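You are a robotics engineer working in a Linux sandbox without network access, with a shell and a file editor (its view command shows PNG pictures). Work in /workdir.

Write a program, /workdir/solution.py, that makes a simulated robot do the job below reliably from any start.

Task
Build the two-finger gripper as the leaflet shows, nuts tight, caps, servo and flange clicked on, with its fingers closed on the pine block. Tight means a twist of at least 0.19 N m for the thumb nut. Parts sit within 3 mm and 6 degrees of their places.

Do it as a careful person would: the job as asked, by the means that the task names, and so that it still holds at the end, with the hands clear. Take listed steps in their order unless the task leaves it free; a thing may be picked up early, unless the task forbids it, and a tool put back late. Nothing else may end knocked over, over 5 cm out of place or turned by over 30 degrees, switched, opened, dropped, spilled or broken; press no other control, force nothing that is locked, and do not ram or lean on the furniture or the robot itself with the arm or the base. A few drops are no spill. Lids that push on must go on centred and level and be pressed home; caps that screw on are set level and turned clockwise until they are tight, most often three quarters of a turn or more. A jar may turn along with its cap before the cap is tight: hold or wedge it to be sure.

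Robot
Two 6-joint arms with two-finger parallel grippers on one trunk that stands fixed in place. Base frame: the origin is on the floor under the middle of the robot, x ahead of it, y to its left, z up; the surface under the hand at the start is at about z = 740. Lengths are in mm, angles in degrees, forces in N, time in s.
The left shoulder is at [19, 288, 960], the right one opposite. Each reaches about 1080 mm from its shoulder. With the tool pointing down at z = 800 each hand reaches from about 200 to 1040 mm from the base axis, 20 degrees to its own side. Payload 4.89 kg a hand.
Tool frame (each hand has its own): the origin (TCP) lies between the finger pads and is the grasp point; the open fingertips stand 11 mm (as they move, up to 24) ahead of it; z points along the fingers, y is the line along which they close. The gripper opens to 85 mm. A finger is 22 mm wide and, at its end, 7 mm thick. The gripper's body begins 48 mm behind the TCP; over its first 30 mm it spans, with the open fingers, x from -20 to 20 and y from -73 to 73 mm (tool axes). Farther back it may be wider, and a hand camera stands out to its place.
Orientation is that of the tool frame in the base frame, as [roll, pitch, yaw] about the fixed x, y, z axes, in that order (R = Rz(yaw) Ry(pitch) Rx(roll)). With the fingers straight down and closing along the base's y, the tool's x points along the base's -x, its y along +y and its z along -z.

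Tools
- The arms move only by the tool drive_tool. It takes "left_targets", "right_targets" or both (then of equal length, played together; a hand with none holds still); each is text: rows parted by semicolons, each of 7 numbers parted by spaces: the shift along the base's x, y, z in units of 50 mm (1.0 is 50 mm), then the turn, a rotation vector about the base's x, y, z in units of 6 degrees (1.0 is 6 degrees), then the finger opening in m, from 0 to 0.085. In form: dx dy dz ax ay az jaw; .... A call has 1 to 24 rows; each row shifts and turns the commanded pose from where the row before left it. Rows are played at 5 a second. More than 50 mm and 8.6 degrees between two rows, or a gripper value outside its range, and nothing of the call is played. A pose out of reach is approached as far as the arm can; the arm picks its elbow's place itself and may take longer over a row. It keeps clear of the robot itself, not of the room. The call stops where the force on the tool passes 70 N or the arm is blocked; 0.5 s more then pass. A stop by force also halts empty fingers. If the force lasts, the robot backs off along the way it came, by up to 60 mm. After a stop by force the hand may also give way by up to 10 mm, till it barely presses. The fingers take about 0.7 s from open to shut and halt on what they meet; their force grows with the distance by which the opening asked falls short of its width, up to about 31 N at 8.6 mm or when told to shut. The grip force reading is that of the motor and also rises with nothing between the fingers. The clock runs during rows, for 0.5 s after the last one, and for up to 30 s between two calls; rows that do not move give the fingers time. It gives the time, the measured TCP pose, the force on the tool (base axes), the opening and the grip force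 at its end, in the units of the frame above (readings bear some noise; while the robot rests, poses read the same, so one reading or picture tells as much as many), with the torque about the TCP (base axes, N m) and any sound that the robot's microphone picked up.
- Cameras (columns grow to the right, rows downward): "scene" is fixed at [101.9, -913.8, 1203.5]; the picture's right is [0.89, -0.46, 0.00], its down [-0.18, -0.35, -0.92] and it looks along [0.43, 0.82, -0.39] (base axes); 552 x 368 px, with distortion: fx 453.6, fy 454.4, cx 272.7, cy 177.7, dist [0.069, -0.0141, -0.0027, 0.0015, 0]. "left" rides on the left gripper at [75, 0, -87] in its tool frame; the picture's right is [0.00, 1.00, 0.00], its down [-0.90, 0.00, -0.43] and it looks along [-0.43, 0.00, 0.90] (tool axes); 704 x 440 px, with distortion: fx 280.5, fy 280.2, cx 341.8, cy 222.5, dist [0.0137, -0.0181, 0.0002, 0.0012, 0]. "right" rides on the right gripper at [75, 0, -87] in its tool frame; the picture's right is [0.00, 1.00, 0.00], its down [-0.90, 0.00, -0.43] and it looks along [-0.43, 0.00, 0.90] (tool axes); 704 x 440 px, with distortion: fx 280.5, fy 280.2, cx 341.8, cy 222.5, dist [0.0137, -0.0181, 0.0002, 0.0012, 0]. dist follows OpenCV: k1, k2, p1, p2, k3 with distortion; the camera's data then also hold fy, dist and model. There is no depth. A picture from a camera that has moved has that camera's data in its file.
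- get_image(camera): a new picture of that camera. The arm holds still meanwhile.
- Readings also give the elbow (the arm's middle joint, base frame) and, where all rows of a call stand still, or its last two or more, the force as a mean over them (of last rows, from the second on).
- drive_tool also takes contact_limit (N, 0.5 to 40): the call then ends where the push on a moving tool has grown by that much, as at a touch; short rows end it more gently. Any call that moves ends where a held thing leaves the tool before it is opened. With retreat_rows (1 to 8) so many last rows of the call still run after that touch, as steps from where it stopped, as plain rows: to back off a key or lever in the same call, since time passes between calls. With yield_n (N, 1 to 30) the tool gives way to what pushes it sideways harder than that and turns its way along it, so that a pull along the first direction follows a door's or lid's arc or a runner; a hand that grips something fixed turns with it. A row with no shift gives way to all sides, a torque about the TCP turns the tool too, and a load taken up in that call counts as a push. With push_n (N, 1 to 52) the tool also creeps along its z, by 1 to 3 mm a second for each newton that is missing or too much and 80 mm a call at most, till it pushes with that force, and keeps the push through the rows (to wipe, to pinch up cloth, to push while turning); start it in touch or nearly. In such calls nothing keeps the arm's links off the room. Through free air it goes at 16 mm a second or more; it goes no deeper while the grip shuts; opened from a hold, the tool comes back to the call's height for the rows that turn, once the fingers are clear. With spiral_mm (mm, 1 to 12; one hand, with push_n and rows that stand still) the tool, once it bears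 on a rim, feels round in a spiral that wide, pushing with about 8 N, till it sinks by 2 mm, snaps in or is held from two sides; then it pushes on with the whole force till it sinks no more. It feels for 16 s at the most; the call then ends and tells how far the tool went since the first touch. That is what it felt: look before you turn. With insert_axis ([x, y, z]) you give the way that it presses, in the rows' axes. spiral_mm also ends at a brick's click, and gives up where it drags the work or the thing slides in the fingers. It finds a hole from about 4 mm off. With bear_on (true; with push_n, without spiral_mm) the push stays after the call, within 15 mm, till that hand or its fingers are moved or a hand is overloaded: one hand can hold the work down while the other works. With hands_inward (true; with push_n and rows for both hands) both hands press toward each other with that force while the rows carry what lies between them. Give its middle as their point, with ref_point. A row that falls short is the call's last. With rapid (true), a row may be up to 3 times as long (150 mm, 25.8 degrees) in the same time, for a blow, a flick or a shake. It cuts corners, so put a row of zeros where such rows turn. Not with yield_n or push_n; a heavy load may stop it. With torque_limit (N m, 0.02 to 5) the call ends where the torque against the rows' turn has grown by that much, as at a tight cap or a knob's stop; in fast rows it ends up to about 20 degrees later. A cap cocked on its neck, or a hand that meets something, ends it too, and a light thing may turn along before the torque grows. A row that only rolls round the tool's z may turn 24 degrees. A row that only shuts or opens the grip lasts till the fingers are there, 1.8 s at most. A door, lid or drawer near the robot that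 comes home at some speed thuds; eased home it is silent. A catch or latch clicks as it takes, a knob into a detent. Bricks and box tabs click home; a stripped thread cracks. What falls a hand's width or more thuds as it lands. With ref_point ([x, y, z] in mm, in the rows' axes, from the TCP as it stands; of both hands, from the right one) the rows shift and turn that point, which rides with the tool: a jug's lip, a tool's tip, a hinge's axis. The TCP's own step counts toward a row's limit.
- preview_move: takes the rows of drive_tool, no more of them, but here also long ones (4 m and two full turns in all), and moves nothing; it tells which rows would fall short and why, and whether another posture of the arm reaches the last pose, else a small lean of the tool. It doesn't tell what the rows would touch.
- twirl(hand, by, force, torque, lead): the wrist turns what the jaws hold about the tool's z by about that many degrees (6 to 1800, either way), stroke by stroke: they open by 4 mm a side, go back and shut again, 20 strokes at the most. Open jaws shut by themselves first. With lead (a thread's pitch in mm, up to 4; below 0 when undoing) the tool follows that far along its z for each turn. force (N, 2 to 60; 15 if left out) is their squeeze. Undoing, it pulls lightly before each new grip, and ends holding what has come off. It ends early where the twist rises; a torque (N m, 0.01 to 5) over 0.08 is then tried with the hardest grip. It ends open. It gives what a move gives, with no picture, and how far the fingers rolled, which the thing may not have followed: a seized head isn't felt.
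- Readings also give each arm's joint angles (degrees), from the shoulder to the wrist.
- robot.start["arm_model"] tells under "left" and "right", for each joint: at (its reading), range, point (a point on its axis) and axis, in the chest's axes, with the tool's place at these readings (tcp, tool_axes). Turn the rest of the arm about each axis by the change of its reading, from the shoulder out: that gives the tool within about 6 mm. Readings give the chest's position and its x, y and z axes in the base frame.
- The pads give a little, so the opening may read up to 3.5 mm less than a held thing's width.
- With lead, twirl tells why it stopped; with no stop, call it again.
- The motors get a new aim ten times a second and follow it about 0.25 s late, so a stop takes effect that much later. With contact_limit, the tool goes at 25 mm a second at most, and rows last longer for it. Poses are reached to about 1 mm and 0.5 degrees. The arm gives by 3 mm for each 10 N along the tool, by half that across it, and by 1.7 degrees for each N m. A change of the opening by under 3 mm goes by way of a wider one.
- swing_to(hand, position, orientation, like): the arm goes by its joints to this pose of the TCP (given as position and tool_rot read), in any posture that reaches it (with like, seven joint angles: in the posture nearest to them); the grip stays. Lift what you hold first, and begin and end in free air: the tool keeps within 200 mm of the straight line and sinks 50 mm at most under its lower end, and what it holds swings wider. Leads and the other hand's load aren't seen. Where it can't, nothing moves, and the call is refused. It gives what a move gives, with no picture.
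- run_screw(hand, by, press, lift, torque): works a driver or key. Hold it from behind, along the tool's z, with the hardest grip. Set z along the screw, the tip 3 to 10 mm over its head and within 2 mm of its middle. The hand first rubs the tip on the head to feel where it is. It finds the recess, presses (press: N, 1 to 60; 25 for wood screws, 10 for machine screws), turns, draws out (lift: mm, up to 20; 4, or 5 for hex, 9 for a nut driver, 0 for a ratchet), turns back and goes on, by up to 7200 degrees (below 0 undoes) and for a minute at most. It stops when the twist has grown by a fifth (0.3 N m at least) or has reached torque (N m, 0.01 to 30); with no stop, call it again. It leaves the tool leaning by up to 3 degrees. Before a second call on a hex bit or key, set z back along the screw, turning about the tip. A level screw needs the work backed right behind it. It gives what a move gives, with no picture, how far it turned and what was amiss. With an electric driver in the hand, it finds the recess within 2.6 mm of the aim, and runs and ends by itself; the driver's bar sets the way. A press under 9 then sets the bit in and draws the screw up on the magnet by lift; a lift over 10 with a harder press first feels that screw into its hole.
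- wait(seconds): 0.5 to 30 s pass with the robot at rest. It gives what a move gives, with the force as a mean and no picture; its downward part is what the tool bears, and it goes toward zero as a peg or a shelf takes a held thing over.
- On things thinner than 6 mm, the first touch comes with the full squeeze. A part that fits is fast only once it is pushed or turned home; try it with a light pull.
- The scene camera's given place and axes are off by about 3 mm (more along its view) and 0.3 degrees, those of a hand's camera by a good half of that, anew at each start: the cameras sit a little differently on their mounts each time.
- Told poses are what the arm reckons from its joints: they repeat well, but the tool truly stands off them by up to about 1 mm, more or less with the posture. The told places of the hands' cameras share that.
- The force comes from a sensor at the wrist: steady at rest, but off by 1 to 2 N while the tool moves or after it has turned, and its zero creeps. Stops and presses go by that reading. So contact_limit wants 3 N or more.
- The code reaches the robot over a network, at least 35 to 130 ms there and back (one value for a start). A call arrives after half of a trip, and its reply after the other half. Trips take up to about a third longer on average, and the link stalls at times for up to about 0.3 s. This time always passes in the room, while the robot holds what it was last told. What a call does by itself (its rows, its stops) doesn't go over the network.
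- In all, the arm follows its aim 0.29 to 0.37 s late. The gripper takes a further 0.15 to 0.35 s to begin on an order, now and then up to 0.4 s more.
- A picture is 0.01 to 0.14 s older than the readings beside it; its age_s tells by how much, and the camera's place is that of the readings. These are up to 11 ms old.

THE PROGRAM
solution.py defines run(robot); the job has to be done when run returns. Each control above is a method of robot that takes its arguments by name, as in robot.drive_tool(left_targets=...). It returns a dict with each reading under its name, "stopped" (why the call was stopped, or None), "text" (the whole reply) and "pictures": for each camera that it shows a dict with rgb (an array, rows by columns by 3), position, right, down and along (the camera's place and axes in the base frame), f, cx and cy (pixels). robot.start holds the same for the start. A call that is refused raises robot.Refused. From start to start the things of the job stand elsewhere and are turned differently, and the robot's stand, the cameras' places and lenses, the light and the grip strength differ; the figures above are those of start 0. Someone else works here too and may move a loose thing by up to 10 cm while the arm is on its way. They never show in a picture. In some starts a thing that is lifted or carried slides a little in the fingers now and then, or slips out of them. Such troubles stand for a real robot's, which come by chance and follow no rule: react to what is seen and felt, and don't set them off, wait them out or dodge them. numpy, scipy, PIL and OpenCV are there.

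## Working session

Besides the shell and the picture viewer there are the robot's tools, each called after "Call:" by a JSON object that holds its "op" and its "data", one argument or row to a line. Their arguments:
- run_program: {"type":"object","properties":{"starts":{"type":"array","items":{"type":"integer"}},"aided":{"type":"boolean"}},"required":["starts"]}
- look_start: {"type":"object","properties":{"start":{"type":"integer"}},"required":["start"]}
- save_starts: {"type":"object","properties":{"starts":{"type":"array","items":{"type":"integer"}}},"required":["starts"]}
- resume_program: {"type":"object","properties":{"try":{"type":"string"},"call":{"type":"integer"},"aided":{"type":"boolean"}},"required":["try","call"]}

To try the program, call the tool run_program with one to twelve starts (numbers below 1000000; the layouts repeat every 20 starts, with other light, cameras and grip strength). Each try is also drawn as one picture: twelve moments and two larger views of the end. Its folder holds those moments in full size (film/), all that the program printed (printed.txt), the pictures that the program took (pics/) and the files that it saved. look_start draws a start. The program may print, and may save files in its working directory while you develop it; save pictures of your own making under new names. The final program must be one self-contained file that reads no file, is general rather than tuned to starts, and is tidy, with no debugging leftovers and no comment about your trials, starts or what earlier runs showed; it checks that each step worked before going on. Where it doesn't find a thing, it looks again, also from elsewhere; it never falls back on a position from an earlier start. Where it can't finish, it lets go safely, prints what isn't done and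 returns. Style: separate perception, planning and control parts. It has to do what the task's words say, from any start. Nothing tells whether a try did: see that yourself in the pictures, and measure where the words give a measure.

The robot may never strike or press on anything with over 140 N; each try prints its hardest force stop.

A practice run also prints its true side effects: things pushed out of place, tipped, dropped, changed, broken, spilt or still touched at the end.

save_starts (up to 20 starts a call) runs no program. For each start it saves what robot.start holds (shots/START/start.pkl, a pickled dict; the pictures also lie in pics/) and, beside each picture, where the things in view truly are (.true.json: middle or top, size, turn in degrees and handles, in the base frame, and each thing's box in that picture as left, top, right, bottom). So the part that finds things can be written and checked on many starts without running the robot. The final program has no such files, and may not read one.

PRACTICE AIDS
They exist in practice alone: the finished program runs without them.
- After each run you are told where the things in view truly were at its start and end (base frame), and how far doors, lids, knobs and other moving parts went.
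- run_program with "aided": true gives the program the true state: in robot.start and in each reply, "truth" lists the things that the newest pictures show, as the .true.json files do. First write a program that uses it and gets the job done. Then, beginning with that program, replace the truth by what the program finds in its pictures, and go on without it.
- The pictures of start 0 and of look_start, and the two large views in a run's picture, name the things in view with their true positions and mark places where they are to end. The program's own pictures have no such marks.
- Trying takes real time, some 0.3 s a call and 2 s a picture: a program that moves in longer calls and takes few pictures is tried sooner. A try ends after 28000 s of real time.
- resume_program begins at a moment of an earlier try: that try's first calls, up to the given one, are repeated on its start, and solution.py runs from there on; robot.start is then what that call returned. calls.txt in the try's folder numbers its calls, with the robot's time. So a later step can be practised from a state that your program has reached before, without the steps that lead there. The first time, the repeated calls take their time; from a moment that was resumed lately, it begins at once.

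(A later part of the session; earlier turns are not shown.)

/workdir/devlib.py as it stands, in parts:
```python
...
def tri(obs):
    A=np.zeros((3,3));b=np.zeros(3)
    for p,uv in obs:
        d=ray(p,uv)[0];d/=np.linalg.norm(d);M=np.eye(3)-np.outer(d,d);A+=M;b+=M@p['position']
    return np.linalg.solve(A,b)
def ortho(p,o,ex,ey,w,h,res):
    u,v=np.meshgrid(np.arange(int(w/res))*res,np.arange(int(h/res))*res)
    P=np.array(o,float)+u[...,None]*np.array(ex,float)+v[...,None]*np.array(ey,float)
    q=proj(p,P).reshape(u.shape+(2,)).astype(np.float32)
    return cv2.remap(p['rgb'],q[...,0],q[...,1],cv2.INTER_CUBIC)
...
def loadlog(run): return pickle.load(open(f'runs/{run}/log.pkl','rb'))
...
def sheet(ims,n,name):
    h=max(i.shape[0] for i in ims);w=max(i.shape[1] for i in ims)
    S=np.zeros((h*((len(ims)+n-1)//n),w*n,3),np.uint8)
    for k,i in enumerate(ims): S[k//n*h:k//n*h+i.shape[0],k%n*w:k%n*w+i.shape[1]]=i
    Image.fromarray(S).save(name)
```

View /workdir/tmp/a.png

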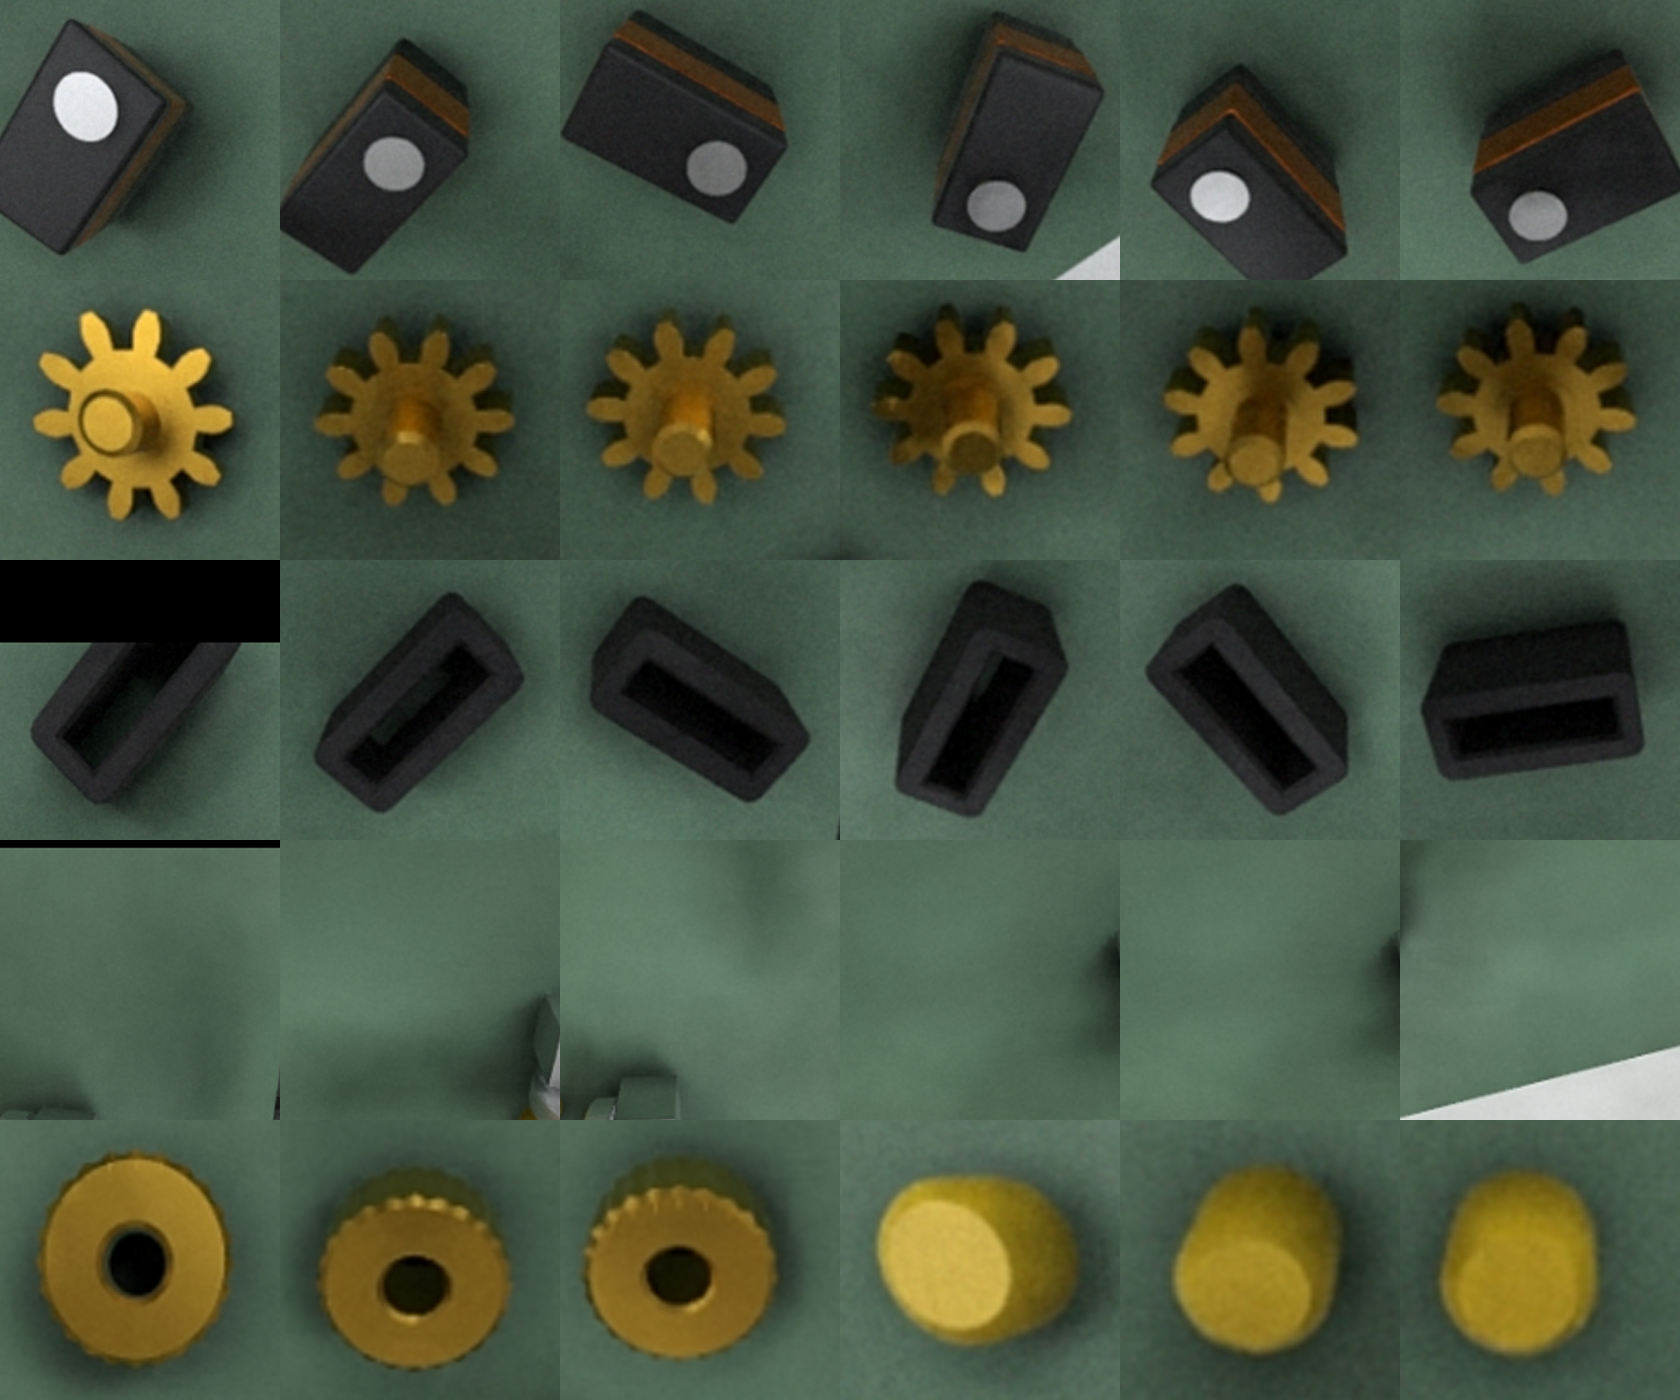

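```bash
cd /workdir; python3 - <<'E'
from devlib import *
np.set_printoptions(precision=1,suppress=True)
L=loadlog('004_start0')
D=np.diag([-1.,1,-1])
for i,p in enumerate(L):
    M=p['R']@D.T
    print(i,p['tag'],p['tcp'],round(np.degrees(np.arctan2(M[1,0],M[0,0])),1),(p['R'][:2,2]*57.3), (p['position']-p['tcp'])@p['R'])
E
sed -n 1,60p runs/004_start0/calls.txt | tr '\n' ';'
```

```text
0 bed [571.8 190.3 800.3] 0.1 [ 0.1 -0.1] [ 74.4   0.2 -87.1]
1 bed [511.7 190.1 799.3] 0.1 [ 0.1 -0.1] [ 74.3   0.3 -87.4]
2 bed [497.9 204.5 799.9] 89.9 [ 0.3 -0. ] [ 74.9  -0.6 -87.3]
3 bed [482.9 193.9 800.2] 160.1 [0.  0.4] [ 75.6  -0.5 -86.9]
4 bed [496.  175.2 800.1] -89.8 [-0.4 -0.1] [ 75.2   0.6 -87.2]
5 bed [570.4  60.3 799.9] 0.1 [ 0.1 -0.2] [ 74.4   0.  -87. ]
6 bed [510.3  60.7 799.8] 0.1 [ 0.2 -0.2] [ 74.5  -0.1 -87.3]
7 bed [495.3  74.5 799.9] 90.0 [0.4 0. ] [ 74.9  -0.6 -87.1]
8 bed [484.4  67.9 799.4] 149.5 [ 0.  -0.1] [ 75.8  -0.2 -87.4]
9 bed [497.1  49.  800. ] -100.1 [-0.1 -0.1] [ 75.6   0.6 -87.2]
10 bed [571.5 -66.5 799.8] -10.1 [0.1 0.2] [ 74.4  -0.1 -87. ]
11 bed [511.3 -66.6 800.1] -10.1 [0.2 0.2] [ 74.5  -0.  -87.5]
12 bed [497.1 -52.1 799.7] 79.9 [ 0. -0.] [ 74.4  -0.7 -87.4]
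13 bed [485.7 -59.7 799.6] 138.9 [0. 0.] [ 75.4  -0.6 -87.3]
14 bed [498.8 -78.4 800.2] -111.1 [ 0.1 -0. ] [ 75.2   0.7 -87.3]
15 servo [387.8 103.5 800.3] -21.0 [-0.   0.2] [ 74.7   0.3 -87. ]
16 servo [327.9 103.4 799.4] -21.0 [0.1 0.2] [ 74.3   0.5 -87.3]
17 servo [315.7 118.8 800. ] 59.2 [-0.4 -0. ] [ 74.5  -0.6 -87. ]
18 servo [299.  108.5 799.7] 139.0 [-0.3 -0.1] [ 75.6  -0.6 -87.3]
19 servo [316.9  87.6 800. ] -100.6 [0.1 0.2] [ 75.4   0.3 -87.3]
20 servo [299.7  97.4 800.2] 178.9 [-0.  -0.2] [ 75.6   0.1 -87.1]
21 pinion [ 430.1 -112.9  790. ] -20.7 [0.1 0.3] [ 74.6   0.3 -87.2]
22 pinion [ 369.8 -112.1  790. ] -20.7 [0.1 0.3] [ 74.5   0.2 -87.3]
23 pinion [358.1 -97.6 790. ] 58.9 [-0.2  0. ] [ 74.5  -0.6 -87.2]
24 pinion [ 344.4 -106.   790. ] 127.0 [-0.4 -0.1] [ 75.1  -0.7 -87.2]
25 pinion [ 362.5 -126.4  789.8] -113.1 [ 0.4 -0.2] [ 75.4   0.6 -87.3]
26 pinion [ 344.7 -116.4  789.9] 167.1 [ 0.  -0.3] [ 75.6  -0.3 -87.2]
27 plain [414.9 -52.2 789.9] -33.2 [0.2 0.1] [ 74.5   0.4 -87.1]
28 plain [355.3 -52.3 790. ] -33.1 [0.2 0.1] [ 74.8   0.5 -87.1]
29 plain [343.2 -37.2 789.6] 46.9 [-0.3  0.1] [ 74.3  -0.2 -87.3]
30 plain [326.  -46.7 789.7] 126.9 [-0.2 -0.2] [ 75.6  -0.6 -87.4]
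31 plain [344.3 -68.6 790.2] -113.0 [ 0.4 -0.1] [ 75.6   0.5 -87. ]
32 plain [327.3 -58.5 790. ] 167.1 [ 0.1 -0.3] [ 75.8  -0.  -87.4]
33 cap [444.7 200.  789.7] -33.2 [0.4 0.2] [ 74.6   0.4 -87.1]
34 cap [385.3 199.6 789.9] -33.2 [0.4 0.2] [ 74.6   0.4 -87.3]
35 cap [370.7 214.6 789.9] 56.7 [-0.3  0.2] [ 74.5  -0.9 -87.1]
36 cap [370.6 184.3 790. ] -123.1 [ 0.2 -0.2] [ 75.4   0.5 -87.1]
37 bfinger [464.2 383.6 795.1] -33.1 [0.2 0.3] [ 74.8   0.4 -87.2]
38 bfinger [404.7 383.6 794.4] -33.1 [0.2 0.3] [ 74.5   0.6 -87.3]
39 bfinger [392.3 399.  795.2] 46.8 [0.1 0.4] [ 74.4  -0.3 -87.2]
40 bfinger [375.1 388.7 795.1] 127.0 [-0.4  0.1] [ 75.4  -0.6 -87.4]
41 bfinger [393.2 367.4 795.1] -113.3 [ 0.4 -0.4] [ 75.4   0.7 -87.4]
42 bfinger [384.1 370.8 795.4] -159.9 [ 0.1 -0.1] [ 75.9   0.2 -87.2]
43 pad [537.7 511.3 789.8] 0.1 [ 0.  -0.1] [ 74.7   0.1 -87.2]
44 pad [477.8 510.5 789.9] 0.1 [ 0.  -0.1] [ 74.1  -0.  -87.4]
45 pad [466.1 525.7 790. ] 80.2 [-0.2  0.1] [ 75.   -0.4 -87. ]
46 pad [448.6 515.9 790. ] 160.4 [-0. -0.] [ 75.5  -0.  -87.4]
47 pad [464.7 497.9 790.1] -79.5 [0.1 0.1] [ 74.9   0.5 -87.4]
48 pad [451.  504.6 790.1] -143.4 [0.1 0.1] [ 75.8   0.1 -87.2]
49 cover [680.7 351.5 799.6] -47.4 [ 0.1 -0.1] [ 74.7   0.7 -87.4]
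50 cover [662.9 418.6 799.9] 16.6 [ 0.2 -0.1] [ 74.4  -0.  -87.1]
51 cover [655.5 405.6 800.2] -43.4 [ 0.1 -0.2] [ 74.7   0.5 -87. ]
52 cover [640.7 405.7 799.4] -103.7 [-0.2 -0. ] [ 75.5   0.7 -87.4]
53 bgear [655.5 182.5 790.5] -73.4 [-0.  -0.2] [ 75.    0.5 -87.1]
54 bgear [670.6 257.  789.7] 16.2 [ 0.2 -0. ] [ 74.4   0.1 -87.4]
55 bgear [658. 242. 790.] -63.7 [-0.  -0.2] [ 75.    0.5 -87.2]
56 bgear [658.1 272.1 789.5] 96.5 [ 0.3 -0.1] [ 75.1  -0.9 -87.3]
57 rgear [ 599.5 -317.5  790.4] 89.9 [ 0. -0.] [ 73.6   0.2 -87.4]
58 rgear [ 613.8 -391.5  790.4] 0.1 [-0.1 -0.1] [ 75.4   1.3 -87.3]
59 rgear [ 599.  -377.7  790.4] 90.2 [0. 0.] [ 73.6   0.5 -87.6]
60 rgear [ 599.  -407.3  790.5] -89.9 [-0.1 -0. ] [ 76.5  -0.2 -87.5]
61 rgear [ 586.8 -388.4  790.7] 159.9 [-0.1 -0.1] [ 74.3  -0.9 -87.2]
62 rfinger [ 481.  -190.2  800.6] 109.9 [-0.1 -0. ] [ 73.4  -0.3 -87.5]
63 rfinger [ 521.5 -261.   800.1] -0.2 [ 0.2 -0. ] [ 75.1   1.5 -87.6]
64 rfinger [ 511.7 -274.7  800.4] -70.2 [-0.1  0.2] [ 76.3  -0.1 -87.1]
65 rfinger [ 493.4 -267.6  800.5] -150.4 [0.2 0. ] [ 75.5  -1.2 -87.2]
66 nut [ 468.8 -207.   790.9] -0.5 [0. 0.] [ 75.6   1.5 -87.3]
67 nut [ 408.9 -206.9  790.8] -0.5 [0. 0.] [ 75.    1.3 -87.3]
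68 nut [ 394.2 -221.4  791. ] -90.2 [0.1 0.1] [ 76.6  -0.3 -87.2]
69 nut [ 379.7 -211.3  791.1] -160.1 [ 0.2 -0.2] [ 75.1  -1.4 -87.4]
70 flange [ 306.9 -272.2  810.4] 89.7 [ 0.1 -0. ] [ 73.4   0.5 -87.5]
71 flange [ 321.1 -346.6  810.2] -0.4 [ 0.1 -0. ] [ 75.9   1.5 -87.3]
72 flange [ 309.2 -331.7  810.4] 79.5 [ 0. -0.] [ 73.8   0.8 -87. ]
73 flange [ 309.3 -351.6  810.2] -26.8 [ 0.2 -0. ] [ 76.1   1.3 -87.6]
74 flange [ 309.2 -351.6  810.2] -26.7 [ 0.2 -0. ] [ 76.    1.5 -87.6]
75 flange [ 309.6 -342.8  810.5] 162.0 [ 0.1 -0.1] [ 74.2  -1.3 -87.3]
76 block [ 548.7 -405.8  880.3] 1.9 [-0.2  0.4] [ 75.5   1.5 -87.3]
77 block [ 488.5 -405.4  880.3] 1.9 [-0.2  0.4] [ 75.5   1.3 -87.1]
78 block [ 474.  -391.5  880.6] 91.8 [-0.2  0.1] [ 73.6   0.1 -87.1]
79 block [ 474.3 -420.9  880.5] -88.3 [0.3 0.2] [ 76.7  -0.6 -87.2]
1 2.1 s drive_tool;2 3.1 s drive_tool;3 4.2 s drive_tool;4 5.3 s drive_tool;5 6.4 s drive_tool;6 7.5 s wait;7 8.5 s wait;8 9.6 s wait;9 10.6 s drive_tool;10 11.5 s drive_tool;11 12.3 s drive_tool;12 13.2 s drive_tool;13 14.1 s drive_tool;14 15.0 s drive_tool;15 15.9 s drive_tool;16 16.7 s drive_tool;17 17.6 s drive_tool;18 18.7 s drive_tool;19 20.1 s drive_tool;20 21.6 s drive_tool;21 21.7 s get_image;22 23.1 s drive_tool;23 23.2 s get_image;24 26.7 s drive_tool;25 26.8 s get_image;26 29.6 s drive_tool;27 29.8 s get_image;28 35.2 s drive_tool;29 37.9 s drive_tool;30 38.0 s get_image;31 39.0 s drive_tool;32 42.1 s drive_tool;33 43.6 s drive_tool;34 43.7 s get_image;35 45.1 s drive_tool;36 45.2 s get_image;37 48.7 s drive_tool;38 48.8 s get_image;39 51.2 s drive_tool;40 51.3 s get_image;41 56.8 s drive_tool;42 59.5 s drive_tool;43 59.5 s get_image;44 60.6 s drive_tool;45 63.7 s drive_tool;46 65.1 s drive_tool;47 65.2 s get_image;48 66.7 s drive_tool;49 66.8 s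 get_image;50 70.2 s drive_tool;51 70.3 s get_image;52 72.6 s drive_tool;53 72.7 s get_image;54 78.1 s drive_tool;55 80.8 s drive_tool;56 80.9 s get_image;57 81.9 s drive_tool;58 85.0 s drive_tool;59 86.5 s drive_tool;60 86.5 s get_image;
```

```bash
cd /workdir; python3 - <<'E'
from devlib import *
L=loadlog('004_start0')
sheet([L[i]['rgb'] for i in (70,71,72,75,76,78)],2,'tmp/a.png')
E
```

```text
(no output)
```

View /workdir/tmp/a.png

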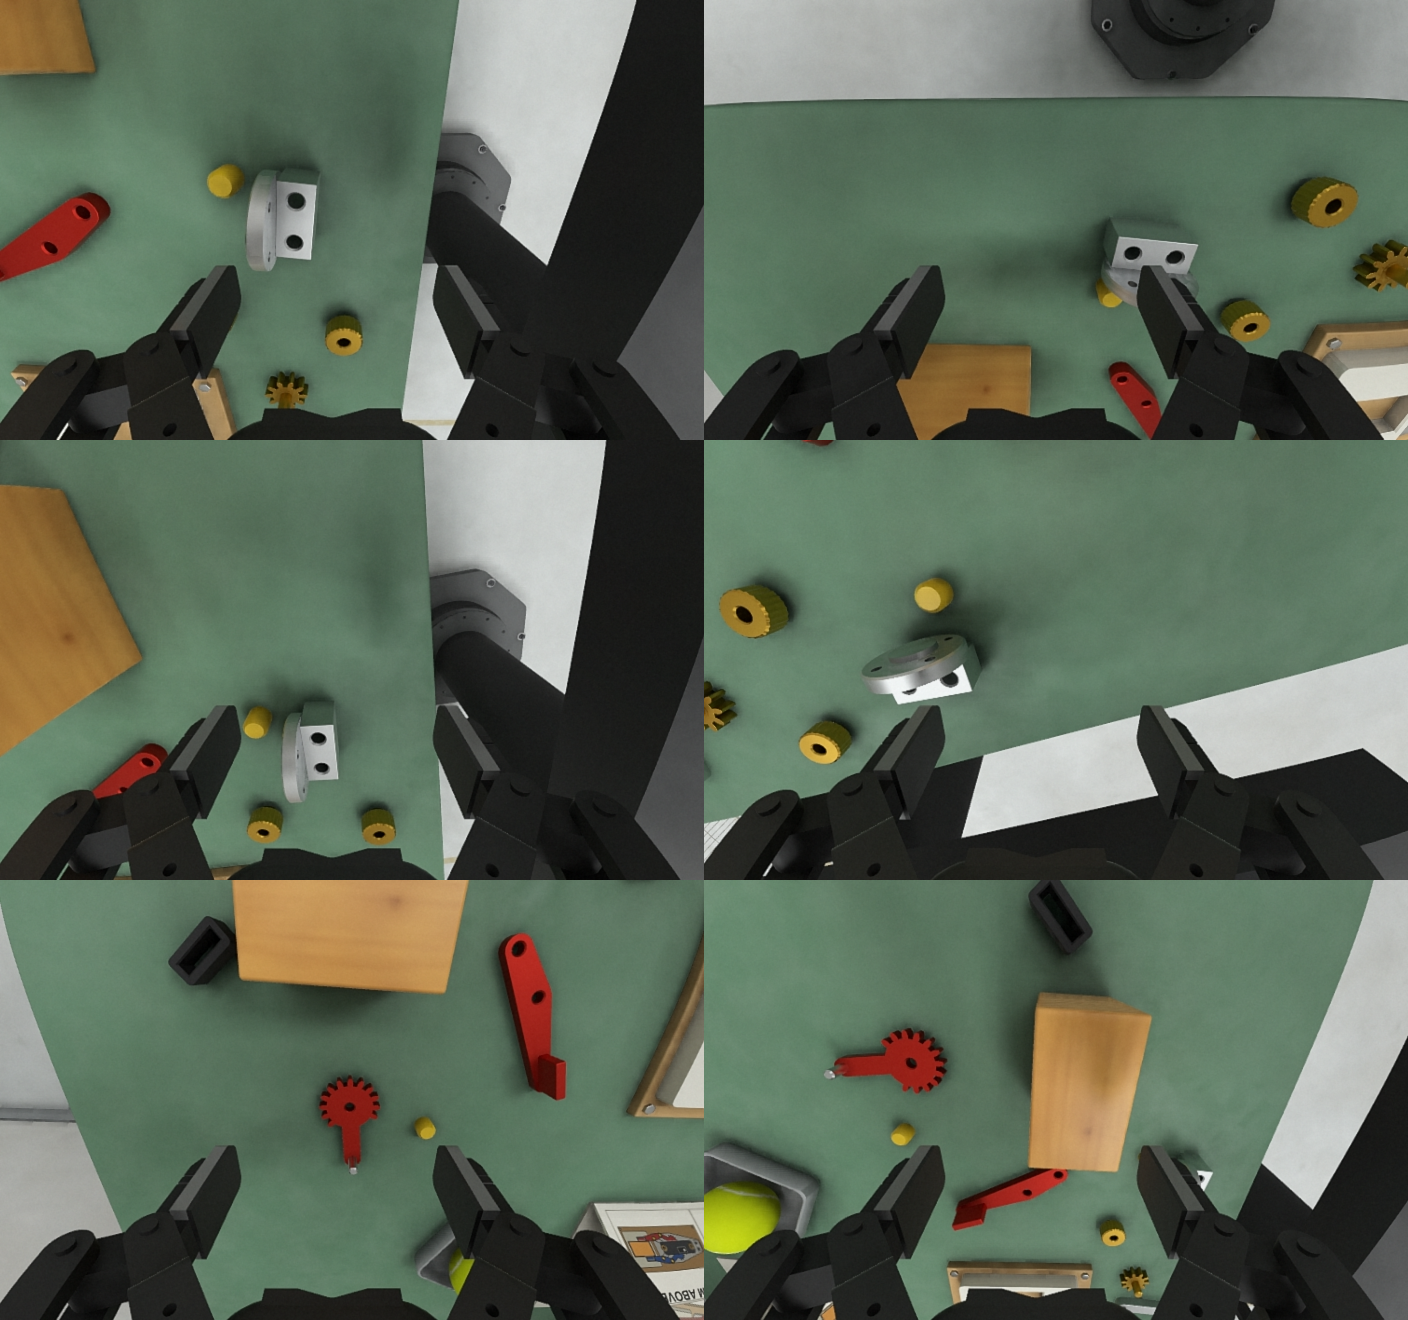

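```bash
cd /workdir
python3 - <<'E'
from devlib import *
np.set_printoptions(precision=1,suppress=True)
L=loadlog('004_start0')
def T(n,*a): print(n,tri([(L[i],uv) for i,uv in a]))
T('studA',(0,(287,81)),(2,(345,201)),(5,(668,85)))
T('studB',(5,(257,85)),(7,(339,174)),(9,(345,298)),(11,(585,203)))
T('pinion pin',(0,(187,115)),(2,(313,77)),(5,(503,117)),(9,(331,76)))
T('blue pin',(0,(109,145)),(5,(409,148)),(9,(375,165)),(7,(296,275)))
T('red pin',(5,(424,10)),(9,(270,182)),(7,(386,275)))
T('plain far',(5,(322,118)),(9,(360,243)),(7,(314,212)))
T('plain near',(5,(319,50)),(9,(314,249)),(7,(366,212)))
T('fl far',(0,(380,116)),(2,(319,259)))
T('fl near',(0,(385,45)),(2,(370,259)))
T('board corner',(0,(428,254)),(5,(658,257)),(7,(230,419)))
T('plate kink far',(0,(157,210)),(5,(415,213)),(9,(447,135)))
T('pocket corner',(11,(418,147)),(9,(313,361)))
T('pocket corner',(5,(141,159)),(11,(427,262)),(9,(411,351)))
ims=[]
ims.append(ortho(L[1],(400,260,754),(0,-1,0),(1,0,0),220,200,0.28))
ims.append(ortho(L[6],(400,170,754),(0,-1,0),(1,0,0),220,200,0.28))
ims.append(ortho(L[14],(400,50,764),(0,-1,0),(1,0,0),220,200,0.28))
ims.append(ortho(L[11],(400,50,764),(0,-1,0),(1,0,0),220,200,0.28))
sheet(ims,2,'tmp/a.png')
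E
```

```text
studA [495.2 171.3 781.2]
studB [495.8  32.1 781.7]
pinion pin [507.6 126.6 764.1]
blue pin [519.7  89.6 763.3]
red pin [471.1  90.3 761.9]
plain far [507.8  52.3 764.3]
plain near [483.6  52.3 763.6]
fl far [508.4 205.  770.5]
fl near [484.1 205.5 770. ]
board corner [583.4 239.4 751.5]
plate kink far [552.8  96.8 757. ]
pocket corner [465.7 -25.6 765.7]
pocket corner [524.6 -25.3 767. ]
```

View /workdir/tmp/a.png

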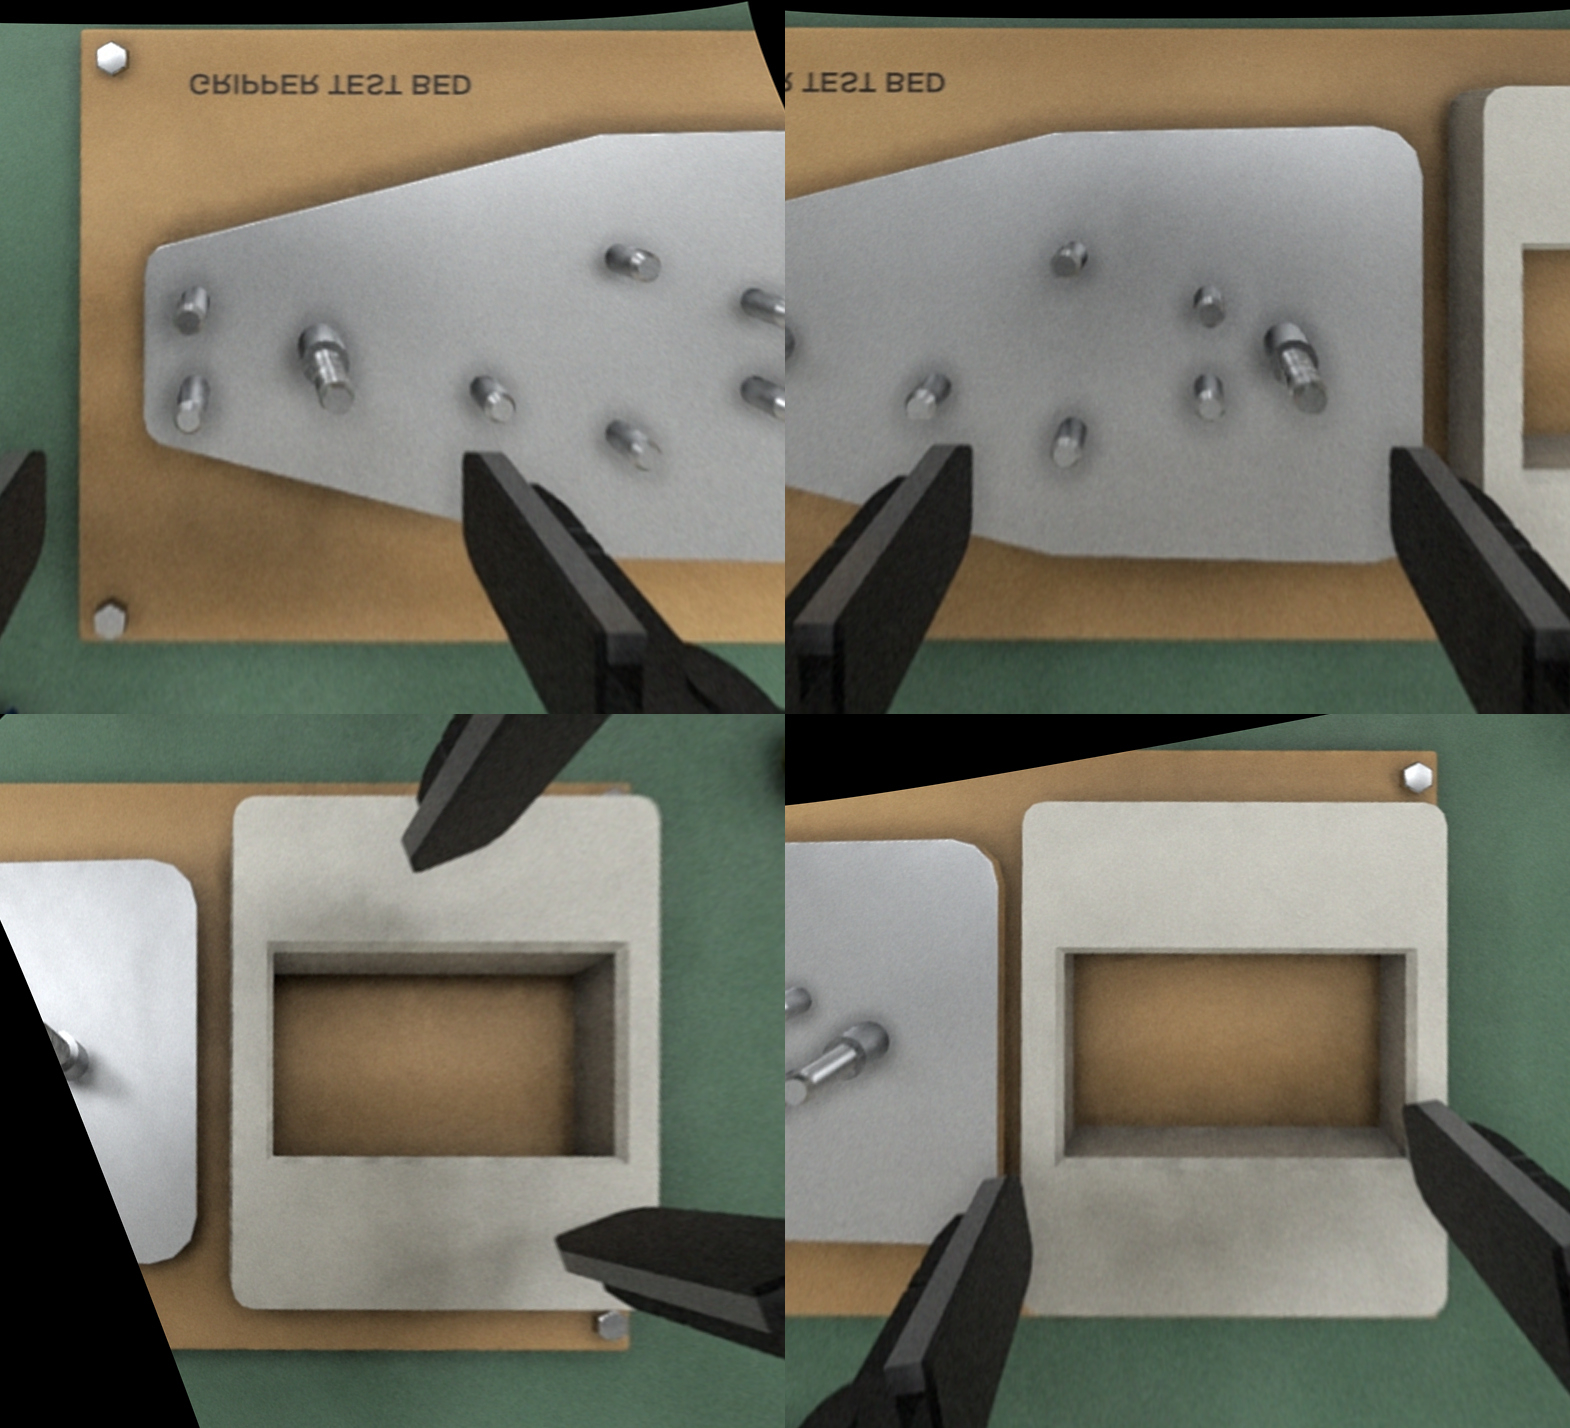

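```bash
cd /workdir; cat >> devlib.py <<'E'
def gortho(p,c,yaw,z,x0,x1,y0,y1,res,gain=1.0,grid=10):
    a=np.radians(yaw);ex=np.array([np.cos(a),np.sin(a),0]);ey=np.array([-np.sin(a),np.cos(a),0])
    im=ortho(p,np.array([c[0],c[1],z])+ex*x0+ey*y1,ex,-ey,x1-x0,y1-y0,res)
    im=np.clip(im*gain,0,255).astype(np.uint8)
    for x in range(int(np.ceil(x0/grid))*grid,int(x1),grid):
        for y in range(int(np.ceil(y0/grid))*grid,int(y1),grid):
            cv2.circle(im,(int(round((x-x0)/res)),int(round((y1-y)/res))),3 if x==0 or y==0 else 1,(255,255,255),-1)
    return im
E
python3 - <<'E'
from devlib import *
L=loadlog('004_start0')
ims=[gortho(L[57],(599,-393),5,748,-50,50,-30,30,0.13,1.4),gortho(L[53],(634,258),-97,748,-50,50,-30,30,0.13,1.4),
gortho(L[62],(505,-260),20,748,-70,70,-25,25,0.18,1.4),gortho(L[37],(379,376),-88,748,-70,70,-25,25,0.18,1.4),
gortho(L[27],(332,-60),-9,748,-50,50,-25,25,0.13,1.2),gortho(L[49],(626,419),-154,745,-90,90,-40,40,0.23,2)]
sheet(ims,2,'tmp/a.png')
E
```

```text
(no output)
```

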